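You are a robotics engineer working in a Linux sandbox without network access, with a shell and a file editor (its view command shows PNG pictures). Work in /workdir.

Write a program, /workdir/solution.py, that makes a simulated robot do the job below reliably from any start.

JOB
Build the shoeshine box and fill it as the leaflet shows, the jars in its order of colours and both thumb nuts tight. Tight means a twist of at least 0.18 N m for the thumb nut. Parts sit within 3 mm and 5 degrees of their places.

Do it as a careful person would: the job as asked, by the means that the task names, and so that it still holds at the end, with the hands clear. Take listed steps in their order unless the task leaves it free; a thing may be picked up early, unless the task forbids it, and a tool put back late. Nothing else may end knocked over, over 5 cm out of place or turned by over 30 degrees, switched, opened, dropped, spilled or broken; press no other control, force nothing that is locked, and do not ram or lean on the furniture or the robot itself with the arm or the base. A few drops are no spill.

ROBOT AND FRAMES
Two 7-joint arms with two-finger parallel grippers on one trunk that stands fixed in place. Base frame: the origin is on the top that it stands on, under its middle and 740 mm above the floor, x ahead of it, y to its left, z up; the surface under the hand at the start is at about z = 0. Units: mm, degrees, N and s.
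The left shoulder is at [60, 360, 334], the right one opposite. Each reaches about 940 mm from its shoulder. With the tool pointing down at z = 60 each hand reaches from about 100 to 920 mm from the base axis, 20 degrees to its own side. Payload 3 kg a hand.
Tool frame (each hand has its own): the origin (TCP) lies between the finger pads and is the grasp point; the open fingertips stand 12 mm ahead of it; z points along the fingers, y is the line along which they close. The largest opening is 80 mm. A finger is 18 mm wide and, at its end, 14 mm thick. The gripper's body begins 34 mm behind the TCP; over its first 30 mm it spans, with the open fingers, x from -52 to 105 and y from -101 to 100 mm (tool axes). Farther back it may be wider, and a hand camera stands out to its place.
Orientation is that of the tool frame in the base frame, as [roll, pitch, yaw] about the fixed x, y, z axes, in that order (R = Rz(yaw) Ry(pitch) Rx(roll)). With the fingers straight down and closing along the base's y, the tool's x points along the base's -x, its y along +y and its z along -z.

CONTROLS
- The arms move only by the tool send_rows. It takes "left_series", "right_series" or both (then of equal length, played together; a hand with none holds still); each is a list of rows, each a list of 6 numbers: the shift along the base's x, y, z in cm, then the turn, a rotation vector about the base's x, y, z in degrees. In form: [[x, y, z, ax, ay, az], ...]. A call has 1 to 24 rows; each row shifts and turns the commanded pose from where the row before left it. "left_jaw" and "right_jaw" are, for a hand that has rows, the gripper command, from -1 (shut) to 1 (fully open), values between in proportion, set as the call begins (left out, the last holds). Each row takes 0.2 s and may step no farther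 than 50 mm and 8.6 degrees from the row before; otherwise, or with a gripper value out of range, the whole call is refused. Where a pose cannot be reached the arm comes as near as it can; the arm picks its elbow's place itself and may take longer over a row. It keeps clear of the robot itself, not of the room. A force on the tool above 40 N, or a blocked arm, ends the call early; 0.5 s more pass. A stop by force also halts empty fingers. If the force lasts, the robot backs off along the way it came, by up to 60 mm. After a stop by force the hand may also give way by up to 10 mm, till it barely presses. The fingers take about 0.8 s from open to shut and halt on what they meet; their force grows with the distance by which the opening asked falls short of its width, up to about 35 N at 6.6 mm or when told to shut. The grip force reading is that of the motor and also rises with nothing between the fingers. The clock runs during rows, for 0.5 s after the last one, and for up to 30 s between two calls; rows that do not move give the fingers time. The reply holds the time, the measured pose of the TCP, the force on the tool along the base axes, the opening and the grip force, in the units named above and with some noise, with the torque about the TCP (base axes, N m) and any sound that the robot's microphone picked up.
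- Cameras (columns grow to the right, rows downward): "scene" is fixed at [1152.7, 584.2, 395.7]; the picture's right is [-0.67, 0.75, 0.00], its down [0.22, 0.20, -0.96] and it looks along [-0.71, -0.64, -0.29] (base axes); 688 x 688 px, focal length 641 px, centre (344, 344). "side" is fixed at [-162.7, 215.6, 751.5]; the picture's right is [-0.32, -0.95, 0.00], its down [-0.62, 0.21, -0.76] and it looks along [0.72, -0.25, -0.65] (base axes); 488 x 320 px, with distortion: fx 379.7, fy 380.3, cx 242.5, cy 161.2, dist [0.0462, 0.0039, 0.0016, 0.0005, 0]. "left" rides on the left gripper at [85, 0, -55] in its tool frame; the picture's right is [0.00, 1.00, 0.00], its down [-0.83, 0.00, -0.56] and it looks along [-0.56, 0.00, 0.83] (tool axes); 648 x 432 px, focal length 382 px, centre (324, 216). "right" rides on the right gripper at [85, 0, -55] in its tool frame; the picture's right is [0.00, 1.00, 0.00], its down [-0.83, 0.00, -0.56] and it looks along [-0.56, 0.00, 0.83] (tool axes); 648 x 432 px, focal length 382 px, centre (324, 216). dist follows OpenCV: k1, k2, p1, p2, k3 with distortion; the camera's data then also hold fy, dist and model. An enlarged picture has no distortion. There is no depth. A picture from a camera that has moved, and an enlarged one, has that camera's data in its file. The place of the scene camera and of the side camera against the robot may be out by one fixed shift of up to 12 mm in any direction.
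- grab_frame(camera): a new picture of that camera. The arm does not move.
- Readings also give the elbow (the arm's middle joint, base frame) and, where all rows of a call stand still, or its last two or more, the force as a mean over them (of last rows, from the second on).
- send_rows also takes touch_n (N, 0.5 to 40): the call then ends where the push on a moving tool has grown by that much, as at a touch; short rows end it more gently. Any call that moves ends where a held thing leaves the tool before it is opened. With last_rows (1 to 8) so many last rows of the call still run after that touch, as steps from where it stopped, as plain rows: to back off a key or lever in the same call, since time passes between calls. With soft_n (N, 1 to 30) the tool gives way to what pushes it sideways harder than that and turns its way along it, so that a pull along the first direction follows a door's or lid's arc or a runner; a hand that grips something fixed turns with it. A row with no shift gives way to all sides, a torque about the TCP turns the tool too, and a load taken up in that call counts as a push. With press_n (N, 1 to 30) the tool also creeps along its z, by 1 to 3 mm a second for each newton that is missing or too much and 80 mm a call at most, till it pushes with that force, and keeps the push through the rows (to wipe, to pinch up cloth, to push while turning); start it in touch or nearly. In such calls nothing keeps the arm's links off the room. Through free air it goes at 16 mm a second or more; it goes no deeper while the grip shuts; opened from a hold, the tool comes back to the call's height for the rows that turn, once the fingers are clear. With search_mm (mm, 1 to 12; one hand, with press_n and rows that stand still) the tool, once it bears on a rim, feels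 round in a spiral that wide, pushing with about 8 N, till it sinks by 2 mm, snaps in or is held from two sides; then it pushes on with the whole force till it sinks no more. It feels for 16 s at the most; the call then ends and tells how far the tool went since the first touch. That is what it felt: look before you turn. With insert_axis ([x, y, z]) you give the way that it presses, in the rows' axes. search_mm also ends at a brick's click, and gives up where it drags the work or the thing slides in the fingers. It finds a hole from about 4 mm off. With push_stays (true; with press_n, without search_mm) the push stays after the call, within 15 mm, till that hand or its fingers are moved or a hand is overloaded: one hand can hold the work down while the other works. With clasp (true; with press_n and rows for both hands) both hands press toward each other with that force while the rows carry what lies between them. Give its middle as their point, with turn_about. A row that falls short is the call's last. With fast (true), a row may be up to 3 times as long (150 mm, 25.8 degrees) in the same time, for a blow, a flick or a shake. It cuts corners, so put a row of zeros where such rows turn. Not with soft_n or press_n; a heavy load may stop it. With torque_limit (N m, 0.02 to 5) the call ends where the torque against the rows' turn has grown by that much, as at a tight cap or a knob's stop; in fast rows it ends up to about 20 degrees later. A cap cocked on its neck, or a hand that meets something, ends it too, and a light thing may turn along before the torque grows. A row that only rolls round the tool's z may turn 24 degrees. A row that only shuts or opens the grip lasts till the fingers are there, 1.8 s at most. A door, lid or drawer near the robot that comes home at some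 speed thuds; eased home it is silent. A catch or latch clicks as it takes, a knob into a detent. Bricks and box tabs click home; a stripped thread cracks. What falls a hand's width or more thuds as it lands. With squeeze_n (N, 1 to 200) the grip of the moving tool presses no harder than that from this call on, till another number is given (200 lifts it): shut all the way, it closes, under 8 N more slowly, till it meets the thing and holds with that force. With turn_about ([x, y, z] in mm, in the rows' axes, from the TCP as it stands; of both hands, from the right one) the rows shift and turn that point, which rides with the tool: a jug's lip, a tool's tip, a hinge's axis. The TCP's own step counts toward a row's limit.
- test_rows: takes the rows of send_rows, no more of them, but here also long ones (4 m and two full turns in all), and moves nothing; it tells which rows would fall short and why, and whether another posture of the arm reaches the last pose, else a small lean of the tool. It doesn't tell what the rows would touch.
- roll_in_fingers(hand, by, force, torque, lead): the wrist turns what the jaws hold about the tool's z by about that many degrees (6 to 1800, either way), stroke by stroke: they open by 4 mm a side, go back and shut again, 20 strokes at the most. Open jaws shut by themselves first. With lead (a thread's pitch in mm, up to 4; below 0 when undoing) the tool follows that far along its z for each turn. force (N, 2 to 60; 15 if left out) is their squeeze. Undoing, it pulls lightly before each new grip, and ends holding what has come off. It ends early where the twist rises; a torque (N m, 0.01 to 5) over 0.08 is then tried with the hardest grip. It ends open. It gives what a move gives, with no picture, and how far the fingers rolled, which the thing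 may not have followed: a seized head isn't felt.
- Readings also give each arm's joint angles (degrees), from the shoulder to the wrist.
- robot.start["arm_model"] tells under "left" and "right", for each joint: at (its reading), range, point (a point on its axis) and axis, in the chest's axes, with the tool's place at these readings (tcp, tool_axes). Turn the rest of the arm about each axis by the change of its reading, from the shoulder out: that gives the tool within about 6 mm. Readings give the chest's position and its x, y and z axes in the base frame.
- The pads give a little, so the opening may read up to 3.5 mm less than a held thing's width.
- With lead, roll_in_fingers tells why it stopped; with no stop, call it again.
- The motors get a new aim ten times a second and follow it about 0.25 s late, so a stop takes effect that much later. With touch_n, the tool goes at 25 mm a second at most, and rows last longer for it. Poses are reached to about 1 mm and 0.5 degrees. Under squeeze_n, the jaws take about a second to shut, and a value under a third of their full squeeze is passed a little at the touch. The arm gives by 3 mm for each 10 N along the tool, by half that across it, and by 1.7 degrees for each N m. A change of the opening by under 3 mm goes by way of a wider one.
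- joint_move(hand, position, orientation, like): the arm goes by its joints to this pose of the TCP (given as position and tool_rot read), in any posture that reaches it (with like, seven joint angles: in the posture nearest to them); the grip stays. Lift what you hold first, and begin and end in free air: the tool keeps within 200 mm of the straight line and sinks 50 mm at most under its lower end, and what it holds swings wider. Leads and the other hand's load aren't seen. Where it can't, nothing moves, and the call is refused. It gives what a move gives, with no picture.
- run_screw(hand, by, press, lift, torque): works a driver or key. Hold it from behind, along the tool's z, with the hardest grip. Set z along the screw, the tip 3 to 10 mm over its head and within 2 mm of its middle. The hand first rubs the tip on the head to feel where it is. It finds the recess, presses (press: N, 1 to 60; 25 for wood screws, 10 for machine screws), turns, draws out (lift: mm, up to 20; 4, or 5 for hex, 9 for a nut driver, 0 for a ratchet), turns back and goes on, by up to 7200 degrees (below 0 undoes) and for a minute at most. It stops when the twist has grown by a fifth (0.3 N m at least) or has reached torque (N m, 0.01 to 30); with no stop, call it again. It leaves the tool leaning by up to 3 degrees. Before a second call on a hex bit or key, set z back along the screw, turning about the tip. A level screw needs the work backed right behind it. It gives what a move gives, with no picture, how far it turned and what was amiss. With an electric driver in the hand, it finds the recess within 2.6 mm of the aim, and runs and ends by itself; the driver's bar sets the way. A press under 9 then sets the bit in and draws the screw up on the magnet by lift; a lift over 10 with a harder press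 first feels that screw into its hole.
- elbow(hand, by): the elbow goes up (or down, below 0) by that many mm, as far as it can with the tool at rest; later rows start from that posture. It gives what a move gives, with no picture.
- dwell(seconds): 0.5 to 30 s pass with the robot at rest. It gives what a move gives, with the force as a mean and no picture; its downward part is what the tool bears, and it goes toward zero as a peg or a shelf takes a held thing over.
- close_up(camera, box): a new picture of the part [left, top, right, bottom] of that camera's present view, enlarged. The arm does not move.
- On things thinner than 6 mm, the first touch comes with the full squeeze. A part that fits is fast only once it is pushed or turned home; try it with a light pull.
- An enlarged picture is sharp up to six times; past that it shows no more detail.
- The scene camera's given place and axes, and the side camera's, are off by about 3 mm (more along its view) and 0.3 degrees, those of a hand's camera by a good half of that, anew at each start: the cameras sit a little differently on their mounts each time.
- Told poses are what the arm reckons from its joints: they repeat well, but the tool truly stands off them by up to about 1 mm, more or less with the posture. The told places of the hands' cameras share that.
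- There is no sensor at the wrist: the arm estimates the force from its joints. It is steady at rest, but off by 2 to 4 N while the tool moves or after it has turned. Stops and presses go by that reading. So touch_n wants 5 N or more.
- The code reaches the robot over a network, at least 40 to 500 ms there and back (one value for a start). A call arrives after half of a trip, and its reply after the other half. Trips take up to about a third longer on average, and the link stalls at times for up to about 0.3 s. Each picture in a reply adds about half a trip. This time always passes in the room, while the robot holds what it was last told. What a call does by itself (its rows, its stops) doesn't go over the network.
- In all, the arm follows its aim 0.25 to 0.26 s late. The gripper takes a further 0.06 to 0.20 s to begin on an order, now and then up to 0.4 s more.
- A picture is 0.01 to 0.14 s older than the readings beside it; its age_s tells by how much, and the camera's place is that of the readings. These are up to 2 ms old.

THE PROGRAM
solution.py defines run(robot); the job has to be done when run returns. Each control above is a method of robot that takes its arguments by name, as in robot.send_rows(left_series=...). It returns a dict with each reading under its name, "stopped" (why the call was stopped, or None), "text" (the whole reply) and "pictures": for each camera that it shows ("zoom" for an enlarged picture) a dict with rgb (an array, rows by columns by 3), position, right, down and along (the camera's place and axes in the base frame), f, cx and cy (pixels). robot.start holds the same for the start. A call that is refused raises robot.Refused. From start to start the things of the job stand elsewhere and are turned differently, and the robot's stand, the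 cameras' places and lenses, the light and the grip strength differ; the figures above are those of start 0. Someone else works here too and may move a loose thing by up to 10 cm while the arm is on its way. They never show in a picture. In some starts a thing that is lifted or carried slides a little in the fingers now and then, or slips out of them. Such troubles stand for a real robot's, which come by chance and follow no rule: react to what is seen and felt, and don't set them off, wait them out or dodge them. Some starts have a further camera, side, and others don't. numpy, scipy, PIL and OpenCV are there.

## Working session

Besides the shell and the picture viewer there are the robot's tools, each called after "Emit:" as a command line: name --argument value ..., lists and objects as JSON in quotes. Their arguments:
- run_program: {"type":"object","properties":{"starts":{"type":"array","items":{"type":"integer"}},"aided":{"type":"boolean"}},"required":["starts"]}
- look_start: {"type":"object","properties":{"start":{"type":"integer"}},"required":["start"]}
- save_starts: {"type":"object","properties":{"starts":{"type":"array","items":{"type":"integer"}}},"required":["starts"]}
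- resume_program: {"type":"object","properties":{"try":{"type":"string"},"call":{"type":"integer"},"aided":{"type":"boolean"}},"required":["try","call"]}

Start 0 reads:
time_s: 0.0
left_position: [547.0, 390.5, 255.6]
left_tool_rot: [-180.0, 0.0, -180.0]
left_ft_force: [0.0, 0.0, 0.0]
left_moment: [0.0, 0.0, 0.0]
left_gripper_width: 80.0
left_finger_force: 0.0
left_joint angles: [-3.8, -4.5, 0.2, 136.0, 0.0, 48.5, -3.6]
left_elbow: [117.1, 362.9, 655.8]
right_position: [557.8, -180.1, 273.6]
right_tool_rot: [-180.0, 0.0, 180.0]
right_ft_force: [0.0, 0.0, 0.0]
right_moment: [0.0, 0.0, 0.0]
right_gripper_width: 80.0
right_finger_force: 0.1
right_joint angles: [15.3, 0.7, 4.6, 126.8, -0.1, 52.5, 19.9]
right_elbow: [141.0, -331.0, 649.0]
chest position: [0.1, 0.1, 334.1]
chest axes: [[1.0, -0.0002, 0.0], [0.0002, 1.0, 0.0], [0.0, 0.0, 1.0]]
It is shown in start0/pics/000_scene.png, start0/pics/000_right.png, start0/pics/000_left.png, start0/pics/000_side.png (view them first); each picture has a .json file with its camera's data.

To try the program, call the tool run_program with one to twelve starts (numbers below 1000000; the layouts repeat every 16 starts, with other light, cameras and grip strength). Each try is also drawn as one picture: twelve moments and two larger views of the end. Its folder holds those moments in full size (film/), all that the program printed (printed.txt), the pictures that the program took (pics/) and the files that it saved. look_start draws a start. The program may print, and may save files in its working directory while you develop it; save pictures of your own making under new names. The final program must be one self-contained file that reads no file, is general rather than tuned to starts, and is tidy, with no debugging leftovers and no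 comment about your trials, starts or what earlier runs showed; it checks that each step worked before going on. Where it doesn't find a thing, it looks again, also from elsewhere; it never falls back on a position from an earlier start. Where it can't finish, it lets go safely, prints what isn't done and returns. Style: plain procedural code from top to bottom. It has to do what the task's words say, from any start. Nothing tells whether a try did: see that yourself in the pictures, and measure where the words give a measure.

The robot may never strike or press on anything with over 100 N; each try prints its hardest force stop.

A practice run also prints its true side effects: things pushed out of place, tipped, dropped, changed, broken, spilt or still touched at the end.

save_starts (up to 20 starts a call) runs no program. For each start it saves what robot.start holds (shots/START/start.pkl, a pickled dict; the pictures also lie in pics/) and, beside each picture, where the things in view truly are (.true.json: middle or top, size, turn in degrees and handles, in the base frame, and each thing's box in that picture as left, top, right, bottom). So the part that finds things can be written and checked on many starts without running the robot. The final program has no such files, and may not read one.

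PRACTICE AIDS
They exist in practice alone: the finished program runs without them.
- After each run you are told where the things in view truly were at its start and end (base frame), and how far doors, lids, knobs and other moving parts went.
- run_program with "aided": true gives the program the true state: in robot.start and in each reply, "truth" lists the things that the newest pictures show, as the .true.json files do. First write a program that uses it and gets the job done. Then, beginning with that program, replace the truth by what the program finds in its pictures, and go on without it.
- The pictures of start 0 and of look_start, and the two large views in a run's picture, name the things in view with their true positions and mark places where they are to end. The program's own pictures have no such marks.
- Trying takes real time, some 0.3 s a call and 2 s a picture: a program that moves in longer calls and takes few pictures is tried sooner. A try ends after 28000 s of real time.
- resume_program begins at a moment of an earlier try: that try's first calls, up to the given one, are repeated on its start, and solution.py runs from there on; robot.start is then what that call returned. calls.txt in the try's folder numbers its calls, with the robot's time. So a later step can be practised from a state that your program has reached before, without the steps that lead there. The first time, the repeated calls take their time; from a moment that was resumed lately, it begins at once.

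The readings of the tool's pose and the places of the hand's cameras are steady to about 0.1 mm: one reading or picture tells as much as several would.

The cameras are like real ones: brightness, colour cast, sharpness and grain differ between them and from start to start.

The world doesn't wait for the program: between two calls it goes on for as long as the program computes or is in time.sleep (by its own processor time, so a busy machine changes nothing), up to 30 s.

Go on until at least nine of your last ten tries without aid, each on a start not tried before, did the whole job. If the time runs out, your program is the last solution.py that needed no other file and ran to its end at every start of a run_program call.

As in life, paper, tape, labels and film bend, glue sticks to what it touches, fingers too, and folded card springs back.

```bash
cd /workdir; ls -laR . | head -60; cat start0/pics/*.json; nproc; free -g; python3 -V; pip list 2>/dev/null
```

```text
.:
total 16
drwxr-xr-x  4 agent agent 4096 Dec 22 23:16 .
drwxr-xr-x 22 root  root  4096 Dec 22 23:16 ..
drwxr-xr-x  2 agent agent 4096 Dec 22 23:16 pics
drwxr-xr-x  3 agent agent 4096 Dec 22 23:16 start0

./pics:
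total 8
drwxr-xr-x 2 agent agent 4096 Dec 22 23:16 .
drwxr-xr-x 4 agent agent 4096 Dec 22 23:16 ..

./start0:
total 12
drwxr-xr-x 3 agent agent 4096 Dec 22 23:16 .
drwxr-xr-x 4 agent agent 4096 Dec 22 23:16 ..
drwxr-xr-x 2 agent agent 4096 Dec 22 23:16 pics

./start0/pics:
total 1628
drwxr-xr-x 2 agent agent   4096 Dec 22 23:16 .
drwxr-xr-x 3 agent agent   4096 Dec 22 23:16 ..
-rw-r--r-- 1 agent agent    194 Jan  1  1970 000_left.json
-rw-r--r-- 1 agent agent 356181 Jan  1  1970 000_left.png
-rw-r--r-- 1 agent agent    194 Jan  1  1970 000_right.json
-rw-r--r-- 1 agent agent 365928 Jan  1  1970 000_right.png
-rw-r--r-- 1 agent agent    195 Jan  1  1970 000_scene.json
-rw-r--r-- 1 agent agent 686892 Jan  1  1970 000_scene.png
-rw-r--r-- 1 agent agent    274 Jan  1  1970 000_side.json
-rw-r--r-- 1 agent agent 226514 Jan  1  1970 000_side.png
{"position": [462.9, 390.7, 310.9], "right": [-0.0001, 1.0, -0.0022], "down": [0.8275, 0.0013, 0.5614], "along": [0.5614, -0.0018, -0.8275], "f": 382.4, "cx": 324.0, "cy": 216.0, "age_s": 0.039}{"position": [473.0, -180.8, 327.8], "right": [0.0003, 1.0, -0.0017], "down": [0.8276, 0.0007, 0.5614], "along": [0.5614, -0.0016, -0.8276], "f": 382.4, "cx": 324.0, "cy": 216.0, "age_s": 0.017}{"position": [1152.7, 584.2, 395.7], "right": [-0.665, 0.7468, 0.0], "down": [0.2193, 0.1953, -0.9559], "along": [-0.7139, -0.6357, -0.2937], "f": 641.1, "cx": 344.0, "cy": 344.0, "age_s": 0.064}{"position": [-162.7, 215.6, 751.5], "right": [-0.3236, -0.9462, 0.0], "down": [-0.6167, 0.2109, -0.7584], "along": [0.7176, -0.2454, -0.6518], "f": 379.7, "cx": 242.5, "cy": 161.2, "fy": 380.3, "dist": [0.0462, 0.0039, 0.0016, 0.0005, 0], "model": "radial", "age_s": 0.113}2
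               total        used        free      shared  buff/cache   available
Mem:               3           0           3           0           0           3
Swap:              0           0           0
Python 3.13.15
```

View /workdir/start0/pics/000_scene.png

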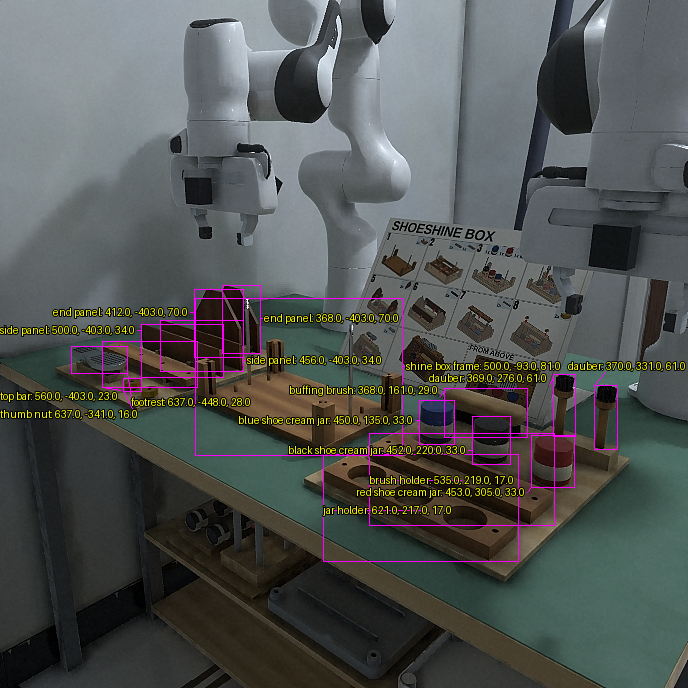

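View /workdir/start0/pics/000_right.png

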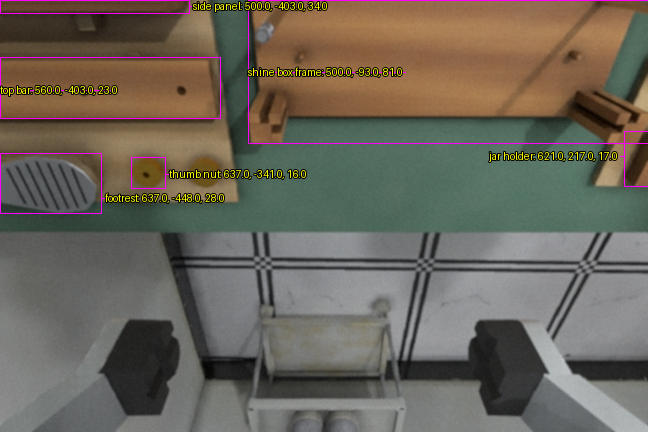

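View /workdir/start0/pics/000_left.png

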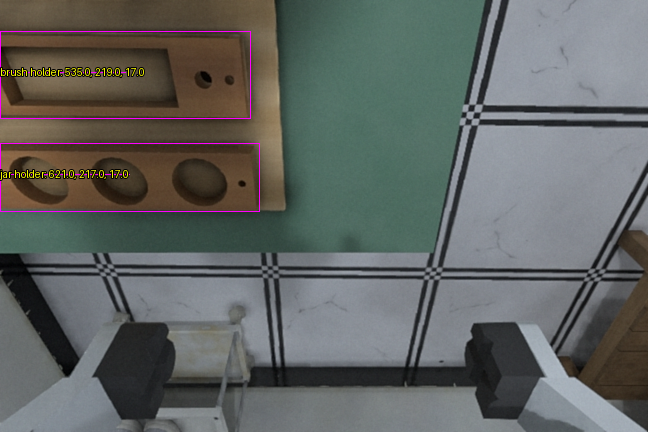

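View /workdir/start0/pics/000_side.png

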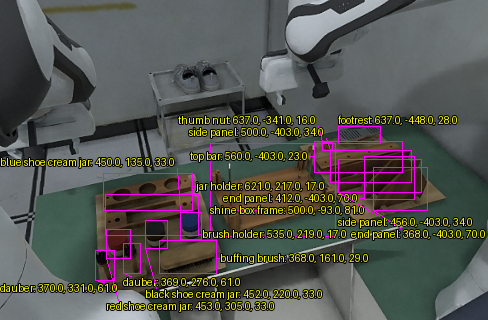

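Emit:
save_starts --starts '[0,1,2,3,4,5,6,7,8,9,10,11,12,13,14,15]'

```text
shots/0: start.pkl, pics/000_scene.true.json, pics/000_right.true.json, pics/000_left.true.json, pics/000_side.true.json
shots/1: start.pkl, pics/000_scene.true.json, pics/000_right.true.json, pics/000_left.true.json, pics/000_side.true.json
shots/2: start.pkl, pics/000_scene.true.json, pics/000_right.true.json, pics/000_left.true.json, pics/000_side.true.json
shots/3: start.pkl, pics/000_scene.true.json, pics/000_right.true.json, pics/000_left.true.json, pics/000_side.true.json
shots/4: start.pkl, pics/000_scene.true.json, pics/000_right.true.json, pics/000_left.true.json, pics/000_side.true.json
shots/5: start.pkl, pics/000_scene.true.json, pics/000_right.true.json, pics/000_left.true.json, pics/000_side.true.json
shots/6: start.pkl, pics/000_scene.true.json, pics/000_right.true.json, pics/000_left.true.json, pics/000_side.true.json
shots/7: start.pkl, pics/000_scene.true.json, pics/000_right.true.json, pics/000_left.true.json, pics/000_side.true.json
shots/8: start.pkl, pics/000_scene.true.json, pics/000_right.true.json, pics/000_left.true.json, pics/000_side.true.json
shots/9: start.pkl, pics/000_scene.true.json, pics/000_right.true.json, pics/000_left.true.json, pics/000_side.true.json
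shots/10: start.pkl, pics/000_scene.true.json, pics/000_right.true.json, pics/000_left.true.json, pics/000_side.true.json
shots/11: start.pkl, pics/000_scene.true.json, pics/000_right.true.json, pics/000_left.true.json, pics/000_side.true.json
shots/12: start.pkl, pics/000_scene.true.json, pics/000_right.true.json, pics/000_left.true.json, pics/000_side.true.json
shots/13: start.pkl, pics/000_scene.true.json, pics/000_right.true.json, pics/000_left.true.json, pics/000_side.true.json
shots/14: start.pkl, pics/000_scene.true.json, pics/000_right.true.json, pics/000_left.true.json, pics/000_side.true.json
shots/15: start.pkl, pics/000_scene.true.json, pics/000_right.true.json, pics/000_left.true.json, pics/000_side.true.json
```

```bash
cd /workdir; cat > solution.py <<'E'
import numpy as np, json
from PIL import Image
def run(robot):
    print({k:v for k,v in robot.start.items() if k!='pictures'})
    print([m for m in dir(robot) if not m.startswith('_')])
    for i,b in enumerate([[335,200,595,460],[375,225,485,335],[460,225,570,335],[350,280,460,390],[440,280,550,390],[390,325,500,435],[180,270,400,490],[50,260,280,490],[300,330,640,600]]):
        r=robot.close_up(camera='scene',box=b)
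        print(r['text'], r.keys(), {k:(v if k!='rgb' else v.shape) for k,v in r['pictures']['zoom'].items()})
E
python3 -c "
import numpy,scipy,cv2,PIL;print(numpy.__version__,scipy.__version__,cv2.__version__,PIL.__version__)"; python3 -c "import matplotlib"; python3 -c "import numba"; which gcc g++ cc
```

```text
2.3.5 1.16.1 4.12.0 12.3.0Traceback (most recent call last):
  File "<string>", line 1, in <module>
    import matplotlib
ModuleNotFoundError: No module named 'matplotlib'
Traceback (most recent call last):
  File "<string>", line 1, in <module>
    import numba
ModuleNotFoundError: No module named 'numba'
which: no gcc in (/usr/local/sbin:/usr/local/bin:/usr/sbin:/usr/bin:/sbin:/bin)
which: no g++ in (/usr/local/sbin:/usr/local/bin:/usr/sbin:/usr/bin:/sbin:/bin)
which: no cc in (/usr/local/sbin:/usr/local/bin:/usr/sbin:/usr/bin:/sbin:/bin)
```

Emit:
run_program --starts '[0]' --aided true

```text
start 0: the program ran to its end; ended at 2 s after 9 calls; force stops 0; side effects: none; picture: runs/002_start0/film.png
truly, at the start (base frame, mm): shine box frame middle [500.0, -93.0, 81.0], turned 90.0 degrees; side panel middle [500.0, -403.0, 34.0], turned 90.0 degrees; end panel middle [412.0, -403.0, 70.0], turned 90.0 degrees; dauber middle [369.0, 276.0, 61.0], turned -91.0 degrees; side panel middle [456.0, -403.0, 34.0], turned 90.0 degrees; end panel middle [368.0, -403.0, 70.0], turned 90.0 degrees; dauber middle [370.0, 331.0, 61.0], turned -91.0 degrees; jar holder middle [621.0, 217.0, 17.0], turned 89.0 degrees; brush holder middle [535.0, 219.0, 17.0], turned 89.0 degrees; black shoe cream jar middle [452.0, 220.0, 33.0], turned -91.0 degrees; red shoe cream jar middle [453.0, 305.0, 33.0], turned -91.0 degrees; blue shoe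 cream jar middle [450.0, 135.0, 33.0], turned -91.0 degrees; buffing brush middle [368.0, 161.0, 29.0], turned 89.0 degrees; top bar middle [560.0, -403.0, 23.0], turned 90.0 degrees; footrest middle [637.0, -448.0, 28.0], turned 90.0 degrees; thumb nut middle [637.0, -341.0, 16.0], turned -90.0 degrees
truly, at the end (base frame, mm): shine box frame middle [500.0, -93.0, 81.0], turned 90.0 degrees; side panel middle [500.0, -403.0, 34.0], turned 90.0 degrees; end panel middle [412.0, -403.0, 70.0], turned 90.0 degrees; dauber middle [369.0, 276.0, 61.0], turned -91.0 degrees; side panel middle [456.0, -403.0, 34.0], turned 90.0 degrees; end panel middle [368.0, -403.0, 70.0], turned 90.0 degrees; dauber middle [370.0, 331.0, 61.0], turned -91.0 degrees; jar holder middle [621.0, 217.0, 17.0], turned 89.0 degrees; brush holder middle [535.0, 219.0, 17.0], turned 89.0 degrees; black shoe cream jar middle [452.0, 220.0, 33.0], turned -91.0 degrees; red shoe cream jar middle [453.0, 305.0, 33.0], turned -91.0 degrees; blue shoe cream jar middle [450.0, 135.0, 33.0], turned -91.0 degrees; buffing brush middle [368.0, 161.0, 29.0], turned 89.0 degrees; top bar middle [560.0, -403.0, 23.0], turned 90.0 degrees; footrest middle [637.0, -448.0, 28.0], turned 90.0 degrees; thumb nut middle [637.0, -341.0, 16.0], turned -90.0 degrees
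'f': 4009.7, 'cx': -725.5, 'cy': 744.3, 'age_s': 0.059, 'rgb': (688, 688, 3)}
6.25 times; it has an f, cx and cy of its own dict_keys(['stopped', 'text', '6.25 times; it has an f, cx and cy of its own', 'truth', 'pictures']) {'position': array([1152.7,  584.2,  395.7]), 'right': array([-0.665 ,  0.7468,  0.    ]), 'down': array([ 0.2193,  0.1953, -0.9559]), 'along': array([-0.7139, -0.6357, -0.2937]), 'f': 4009.7, 'cx': -37.5, 'cy': 400.3, 'age_s': 0.107, 'rgb': (688, 688, 3)}
6.25 times; it has an f, cx and cy of its own dict_keys(['stopped', 'text', '6.25 times; it has an f, cx and cy of its own', 'truth', 'pictures']) {'position': array([1152.7,  584.2,  395.7]), 'right': array([-0.665 ,  0.7468,  0.    ]), 'down': array([ 0.2193,  0.1953, -0.9559]), 'along': array([-0.7139, -0.6357, -0.2937]), 'f': 4009.7, 'cx': -600.4, 'cy': 400.3, 'age_s': 0.098, 'rgb': (688, 688, 3)}
6.25 times; it has an f, cx and cy of its own dict_keys(['stopped', 'text', '6.25 times; it has an f, cx and cy of its own', 'truth', 'pictures']) {'position': array([1152.7,  584.2,  395.7]), 'right': array([-0.665 ,  0.7468,  0.    ]), 'down': array([ 0.2193,  0.1953, -0.9559]), 'along': array([-0.7139, -0.6357, -0.2937]), 'f': 4009.7, 'cx': -287.7, 'cy': 118.8, 'age_s': 0.108, 'rgb': (688, 688, 3)}
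3.13 times; it has an f, cx and cy of its own dict_keys(['stopped', 'text', '3.13 times; it has an f, cx and cy of its own', 'truth', 'pictures']) {'position': array([1152.7,  584.2,  395.7]), 'right': array([-0.665 ,  0.7468,  0.    ]), 'down': array([ 0.2193,  0.1953, -0.9559]), 'along': array([-0.7139, -0.6357, -0.2937]), 'f': 2004.9, 'cx': 512.9, 'cy': 231.4, 'age_s': 0.089, 'rgb': (688, 688, 3)}
2.99 times; it has an f, cx and cy of its own dict_keys(['stopped', 'text', '2.99 times; it has an f, cx and cy of its own', 'truth', 'pictures']) {'position': array([1152.7,  584.2,  395.7]), 'right': array([-0.665 ,  0.7468,  0.    ]), 'down': array([ 0.2193,  0.1953, -0.9559]), 'along': array([-0.7139, -0.6357, -0.2937]), 'f': 1917.7, 'cx': 879.4, 'cy': 251.3, 'age_s': 0.1, 'rgb': (688, 688, 3)}
2.02 times; it has an f, cx and cy of its own dict_keys(['stopped', 'text', '2.02 times; it has an f, cx and cy of its own', 'truth', 'pictures']) {'position': array([1152.7,  584.2,  395.7]), 'right': array([-0.665 ,  0.7468,  0.    ]), 'down': array([ 0.2193,  0.1953, -0.9559]), 'along': array([-0.7139, -0.6357, -0.2937]), 'f': 1297.3, 'cx': 89.0, 'cy': 99.2, 'age_s': 0.081, 'rgb': (688, 688, 3)}
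```

```bash
cd /workdir; ls -R runs | head -50; cat shots/0/pics/000_scene.true.json; head -c 9000 runs/002_start0/printed.txt
```

```text
runs:
002_start0

runs/002_start0:
calls.txt
film
film.png
pics
printed.txt
solution.py

runs/002_start0/film:
00_0s.png
01_0s.png
02_0s.png
03_0s.png
04_0s.png
05_0s.png
06_2s.png
07_2s.png
08_2s.png
09_2s.png
10_2s.png
11_2s.png

runs/002_start0/pics:
000_left.json
000_left.png
000_right.json
000_right.png
000_scene.json
000_scene.png
000_side.json
000_side.png
001_zoom.json
001_zoom.png
002_zoom.json
002_zoom.png
003_zoom.json
003_zoom.png
004_zoom.json
004_zoom.png
005_zoom.json
005_zoom.png
006_zoom.json
006_zoom.png
007_zoom.json
007_zoom.png
008_zoom.json
008_zoom.png
{"time_s": 0.0, "things": [{"name": "shine box frame", "centre": [500.0, -93.0, 81.0], "size": [280.0, 172.0, 162.0], "yaw": 90.0, "tilt": 0, "foot_top_z": [0.0, 162.0], "box": [195, 298, 402, 455]}, {"name": "side panel", "centre": [500.0, -403.0, 34.0], "size": [248.0, 6.0, 50.0], "yaw": 90.0, "tilt": 0, "foot_top_z": [9.0, 59.0], "box": [141, 324, 223, 377]}, {"name": "end panel", "centre": [412.0, -403.0, 70.0], "size": [141.0, 6.0, 122.0], "yaw": 90.0, "tilt": 0, "foot_top_z": [9.0, 131.0], "box": [194, 289, 243, 357]}, {"name": "dauber", "centre": [369.0, 276.0, 61.0], "size": [25.0, 25.0, 103.0], "yaw": -91.0, "tilt": 0, "foot_top_z": [9.0, 112.0], "box": [553, 374, 575, 436]}, {"name": "side panel", "centre": [456.0, -403.0, 34.0], "size": [248.0, 6.0, 50.0], "yaw": 90.0, "tilt": 0, "foot_top_z": [9.0, 59.0], "box": [160, 320, 243, 371]}, {"name": "end panel", "centre": [368.0, -403.0, 70.0], "size": [141.0, 6.0, 122.0], "yaw": 90.0, "tilt": 0, "foot_top_z": [9.0, 131.0], "box": [222, 285, 260, 353]}, {"name": "dauber", "centre": [370.0, 331.0, 61.0], "size":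 [25.0, 25.0, 103.0], "yaw": -91.0, "tilt": 0, "foot_top_z": [9.0, 112.0], "box": [594, 385, 617, 449]}, {"name": "jar holder", "centre": [621.0, 217.0, 17.0], "size": [228.0, 56.0, 16.0], "yaw": 89.0, "tilt": 0, "foot_top_z": [9.0, 25.0], "box": [323, 454, 518, 561]}, {"name": "brush holder", "centre": [535.0, 219.0, 17.0], "size": [228.0, 56.0, 16.0], "yaw": 89.0, "tilt": 0, "foot_top_z": [9.0, 25.0], "box": [369, 433, 554, 525]}, {"name": "black shoe cream jar", "centre": [452.0, 220.0, 33.0], "size": [46.0, 46.0, 48.0], "yaw": -91.0, "tilt": 0, "foot_top_z": [9.0, 57.0], "box": [472, 416, 510, 464]}, {"name": "red shoe cream jar", "centre": [453.0, 305.0, 33.0], "size": [46.0, 46.0, 48.0], "yaw": -91.0, "tilt": 0, "foot_top_z": [9.0, 57.0], "box": [531, 435, 574, 487]}, {"name": "blue shoe cream jar", "centre": [450.0, 135.0, 33.0], "size": [46.0, 46.0, 48.0], "yaw": -91.0, "tilt": 0, "foot_top_z": [9.0, 57.0], "box": [419, 400, 454, 444]}, {"name": "buffing brush", "centre": [368.0, 161.0, 29.0], "size": [125.0, 40.0, 39.0], "yaw": 89.0, "tilt": 0, "foot_top_z": [9.0, 48.0], "box": [444, 388, 527, 437]}, {"name": "top bar", "centre": [560.0, -403.0, 23.0], "size": [272.0, 44.0, 12.0], "yaw": 90.0, "tilt": 0, "foot_top_z": [17.0, 29.0], "box": [102, 341, 197, 387]}, {"name": "footrest", "centre": [637.0, -448.0, 28.0], "size": [144.0, 56.0, 32.0], "yaw": 90.0, "tilt": 0, "foot_top_z": [12.0, 44.0], "box": [71, 346, 127, 373]}, {"name": "thumb nut", "centre": [637.0, -341.0, 16.0], "size": [27.0, 27.0, 14.0], "yaw": -90.0, "tilt": 0, "foot_top_z": [9.0, 23.0], "box": [123, 378, 141, 391]}]}{'stopped': None, 'text': 'time_s: 0.0\nleft_position: [547.0, 390.5, 255.6]\nleft_tool_rot: [-180.0, 0.0, -180.0]\nleft_ft_force: [0.0, 0.0, 0.0]\nleft_moment: [0.0, 0.0, 0.0]\nleft_gripper_width: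 80.0\nleft_finger_force: 0.0\nleft_joint angles: [-3.8, -4.5, 0.2, 136.0, 0.0, 48.5, -3.6]\nleft_elbow: [117.1, 362.9, 655.8]\nright_position: [557.8, -180.1, 273.6]\nright_tool_rot: [-180.0, 0.0, 180.0]\nright_ft_force: [0.0, 0.0, 0.0]\nright_moment: [0.0, 0.0, 0.0]\nright_gripper_width: 80.0\nright_finger_force: 0.1\nright_joint angles: [15.3, 0.7, 4.6, 126.8, -0.1, 52.5, 19.9]\nright_elbow: [141.0, -331.0, 649.0]\nchest position: [0.1, 0.1, 334.1]\nchest axes: [[1.0, -0.0002, 0.0], [0.0002, 1.0, 0.0], [0.0, 0.0, 1.0]]', 'time_s': 0.0, 'left_position': [547.0, 390.5, 255.6], 'left_tool_rot': [-180.0, 0.0, -180.0], 'left_ft_force': [0.0, 0.0, 0.0], 'left_moment': [0.0, 0.0, 0.0], 'left_gripper_width': 80.0, 'left_finger_force': 0.0, 'left_joint angles': [-3.8, -4.5, 0.2, 136.0, 0.0, 48.5, -3.6], 'left_elbow': [117.1, 362.9, 655.8], 'right_position': [557.8, -180.1, 273.6], 'right_tool_rot': [-180.0, 0.0, 180.0], 'right_ft_force': [0.0, 0.0, 0.0], 'right_moment': [0.0, 0.0, 0.0], 'right_gripper_width': 80.0, 'right_finger_force': 0.1, 'right_joint angles': [15.3, 0.7, 4.6, 126.8, -0.1, 52.5, 19.9], 'right_elbow': [141.0, -331.0, 649.0], 'chest position': [0.1, 0.1, 334.1], 'chest axes': [[1.0, -0.0002, 0.0], [0.0002, 1.0, 0.0], [0.0, 0.0, 1.0]], 'truth': [{'name': 'shine box frame', 'centre': [500.0, -93.0, 81.0], 'size': [280.0, 172.0, 162.0], 'yaw': 90.0, 'tilt': 0, 'foot_top_z': [0.0, 162.0]}, {'name': 'side panel', 'centre': [500.0, -403.0, 34.0], 'size': [248.0, 6.0, 50.0], 'yaw': 90.0, 'tilt': 0, 'foot_top_z': [9.0, 59.0]}, {'name': 'end panel', 'centre': [412.0, -403.0, 70.0], 'size': [141.0, 6.0, 122.0], 'yaw': 90.0, 'tilt': 0, 'foot_top_z': [9.0, 131.0]}, {'name': 'dauber', 'centre': [369.0, 276.0, 61.0], 'size': [25.0, 25.0, 103.0], 'yaw': -91.0, 'tilt': 0, 'foot_top_z':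 [9.0, 112.0]}, {'name': 'side panel', 'centre': [456.0, -403.0, 34.0], 'size': [248.0, 6.0, 50.0], 'yaw': 90.0, 'tilt': 0, 'foot_top_z': [9.0, 59.0]}, {'name': 'end panel', 'centre': [368.0, -403.0, 70.0], 'size': [141.0, 6.0, 122.0], 'yaw': 90.0, 'tilt': 0, 'foot_top_z': [9.0, 131.0]}, {'name': 'dauber', 'centre': [370.0, 331.0, 61.0], 'size': [25.0, 25.0, 103.0], 'yaw': -91.0, 'tilt': 0, 'foot_top_z': [9.0, 112.0]}, {'name': 'jar holder', 'centre': [621.0, 217.0, 17.0], 'size': [228.0, 56.0, 16.0], 'yaw': 89.0, 'tilt': 0, 'foot_top_z': [9.0, 25.0]}, {'name': 'brush holder', 'centre': [535.0, 219.0, 17.0], 'size': [228.0, 56.0, 16.0], 'yaw': 89.0, 'tilt': 0, 'foot_top_z': [9.0, 25.0]}, {'name': 'black shoe cream jar', 'centre': [452.0, 220.0, 33.0], 'size': [46.0, 46.0, 48.0], 'yaw': -91.0, 'tilt': 0, 'foot_top_z': [9.0, 57.0]}, {'name': 'red shoe cream jar', 'centre': [453.0, 305.0, 33.0], 'size': [46.0, 46.0, 48.0], 'yaw': -91.0, 'tilt': 0, 'foot_top_z': [9.0, 57.0]}, {'name': 'blue shoe cream jar', 'centre': [450.0, 135.0, 33.0], 'size': [46.0, 46.0, 48.0], 'yaw': -91.0, 'tilt': 0, 'foot_top_z': [9.0, 57.0]}, {'name': 'buffing brush', 'centre': [368.0, 161.0, 29.0], 'size': [125.0, 40.0, 39.0], 'yaw': 89.0, 'tilt': 0, 'foot_top_z': [9.0, 48.0]}, {'name': 'top bar', 'centre': [560.0, -403.0, 23.0], 'size': [272.0, 44.0, 12.0], 'yaw': 90.0, 'tilt': 0, 'foot_top_z': [17.0, 29.0]}, {'name': 'footrest', 'centre': [637.0, -448.0, 28.0], 'size': [144.0, 56.0, 32.0], 'yaw': 90.0, 'tilt': 0, 'foot_top_z': [12.0, 44.0]}, {'name': 'thumb nut', 'centre': [637.0, -341.0, 16.0], 'size': [27.0, 27.0, 14.0], 'yaw': -90.0, 'tilt': 0, 'foot_top_z': [9.0, 23.0]}], 'arm_model': {'left': {'at': [-3.79, -4.5, 0.19, 136.0, 0.05, 48.49, -3.6], 'range': [[-164.0, 164.0], [-99.0, 99.0], [-164.0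, 164.0], [6.0, 174.0], [-164.0, 164.0], [-33.0, 179.0], [-209.0, 119.0]], 'point': [[60.0, 360.0, 0.0], [60.0, 360.0, 0.0], [35.3, 358.4, 315.1], [117.4, 363.5, 321.5], [458.9, 385.0, 128.9], [458.9, 385.0, 128.9], [546.8, 390.5, 21.9]], 'axis': [[0.0, 0.0, -1.0], [-0.066, 0.9978, 0.0], [0.0783, 0.0052, -0.9969], [-0.0627, 0.998, 0.0003], [-0.7475, -0.0471, 0.6626], [-0.0632, 0.998, -0.0004], [-0.0002, 0.0004, 1.0]], 'slides': [False, False, False, False, False, False, False], 'tcp': [546.8, 390.5, -78.1], 'tool_axes': [[-1.0, -0.0005, -0.0002], [-0.0005, 1.0, -0.0004], [0.0002, -0.0004, -1.0]]}, 'right': {'at': [15.27, 0.71, 4.63, 126.78, -0.08, 52.51, 19.94], 'range': [[-164.0, 164.0], [-99.0, 99.0], [-164.0, 164.0], [6.0, 174.0], [-164.0, 164.0], [-33.0, 179.0], [-209.0, 119.0]], 'point': [[60.0, -360.0, 0.0], [60.0, -360.0, 0.0], [63.8, -359.0, 316.0], [141.4, -330.9, 315.0], [475.0, -209.9, 146.7], [475.0, -209.9, 146.7], [557.7, -179.9, 39.7]], 'axis': [[0.0, 0.0, 1.0], [-0.2634, 0.9647, 0.0], [0.012, 0.0033, 0.9999], [-0.3404, 0.9403, 0.001], [0.7459, 0.2707, -0.6086], [-0.3413, 0.94, -0.0002], [0.0001, -0.0001, -1.0]], 'slides': [False, False, False, False, False, False, False], 'tcp': [557.8, -179.9, -60.3], 'tool_axes': [[-1.0, -0.0003, -0.0001], [-0.0003, 1.0, -0.0001], [0.0001, -0.0001, -1.0]]}}}
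['Refused', 'start']
2.65 times; it has an f, cx and cy of its own dict_keys(['stopped', 'text', '2.65 times; it has an f, cx and cy of its own', 'truth', 'pictures']) {'position': array([1152.7,  584.2,  395.7]), 'right': array([-0.665 ,  0.7468,  0.    ]), 'down': array([ 0.2193,  0.1953, -0.9559]), 'along': array([-0.7139, -0.6357, -0.2937]), 'f': 1696.4, 'cx': 23.8, 'cy': 381.0, 'age_s': 0.087, 'rgb': (688, 688, 3)}
6.25 times; it has an f, cx and cy of its own dict_keys(['stopped', 'text', '6.25 times; it has an f, cx and cy of its own', 'truth', 'pictures']) {'position': array([1152.7,  584.2,  395.7]), 'right': array([-0.665 ,  0.7468,  0.    ]), 'down': array([ 0.2193,  0.1953, -0.9559]), 'along': array([-0.7139, -0.6357, -0.2937]), 'f': 4009.7, 'cx': -193.9, 'cy': 744.3, 'age_s': 0.068, 'rgb': (688, 688, 3)}
6.25 times; it has an f, cx and cy of its own dict_keys(['stopped', 'text', '6.25 times; it has an f, cx and cy of its own', 'truth', 'pictures']) {'position': array([1152.7,  584.2,  395.7]), 'right': array([-0.665 ,  0.7468,  0.    ]), 'down': array([ 0.2193,  0.1953, -0.9559]), 'along': array([-0.7139, -0.6357, -0.2937]), 'f': 4009.7, 'cx': -725.5, 'cy': 744.3, 'age_s': 0.059, 'rgb': (688, 688, 3)}
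6.25 times; it has an f, cx and cy of its own dict_keys(['stopped', 'text', '6.25 times; it has an f, cx and cy of its own', 'truth', 'pictures']) {'position': array([1152.7,  584.2,  395.7]), 'right': array([-0.665 ,  0.7468,  0.    ]), 'down': array([ 0.2193,  0.1953, -0.9559]), 'along': array([-0.7139, -0.6357, -0.2937]), 'f': 4009.7, 'cx': -37.5, 'cy': 400.3, 'age_s': 0.107, 'rgb': (688, 688, 3)}
6.25 times; it has an f, cx and cy of its own dict_keys(['stopped', 'text', '6.25 times; it has an f, cx and cy of its own', 'truth', 'pictures']) {'position': array([1152.7,  584.2,  395.7]), 'right': array([-0.665 ,  0.7468,  0.    ]), 'down': array([ 0.2193,  0.1953, -0.9559]), 'along': array([-0.7139, -0.6357, -0.2937]), 'f': 4009.7, 'cx': -600.4, 'cy': 400.3, 'age_s': 0.098, 'rgb': (688, 688, 3)}
6.25 times; it has an f, cx and cy of its own dict_keys(['stopped', 'text', '6.25 times; it has an f, cx and cy of its own', 'truth', 'pictures']) {'position': array([1152.7,  584.2,  395.7]), 'right': array([-0.665 ,  0.7468,  0.    ]), 'down': array([ 0.2193,  0.1953, -0.9559]), 'along': array([-0.7139, -0.6357, -0.2937]), 'f': 4009.7, 'cx': -287.7, 'cy': 118.8, 'age_s': 0.108, 'rgb': (688, 688, 3)}
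3.13 times; it has an f, cx and cy of its own dict_keys(['stopped', 'text', '3.13 times; it has an f, cx and cy of its own', 'truth', 'pictures']) {'position': array([1152.7,  584.2,  395.7]), 'right': array([-0.665 ,  0.7468,  0.    ]), 'down': array([ 0.2193,  0.1953, -0.9559]), 'along': array([-0.7139, -0.6357, -0.2937]), 'f': 2004.9, 'cx': 512.9, 'cy': 231.4, 'age_s': 0.089, 'rgb': (688, 688, 3)}
2.99 times; it has an f, cx and cy of its own dict_keys(['stopped', 'text', '2.99 times; it has an f, cx and cy of its own', 'truth', 'pictures']) {'position': array([1152.7,  584.2,  395.7]), 'right': array([-0.665 ,  0.7468,  0.    ]), 'down': array([ 0.2193,  0.1953, -0.9559]), 'along': array([-0.7139, -0.6357, -0.2937]), 'f': 1917.7, 'cx': 879.4, 'cy': 251.3, 'age_s': 0.1, 'rgb': (688, 688, 3)}
2.02 times; it has an f, cx and cy of its own dict_keys(['stopped', 'text', '2.02 times; it has an f, cx and cy of its own', 'truth', 'pictures']) {'position': array([1152.7,  584.2,  395.7]), 'right': array([-0.665 ,  0.7468,  0.    ]), 'down': array([ 0.2193,  0.1953, -0.9559]), 'along': array([-0.7139, -0.6357, -0.2937]), 'f': 1297.3, 'cx': 89.0, 'cy': 99.2, 'age_s': 0.081, 'rgb': (688, 688, 3)}
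```

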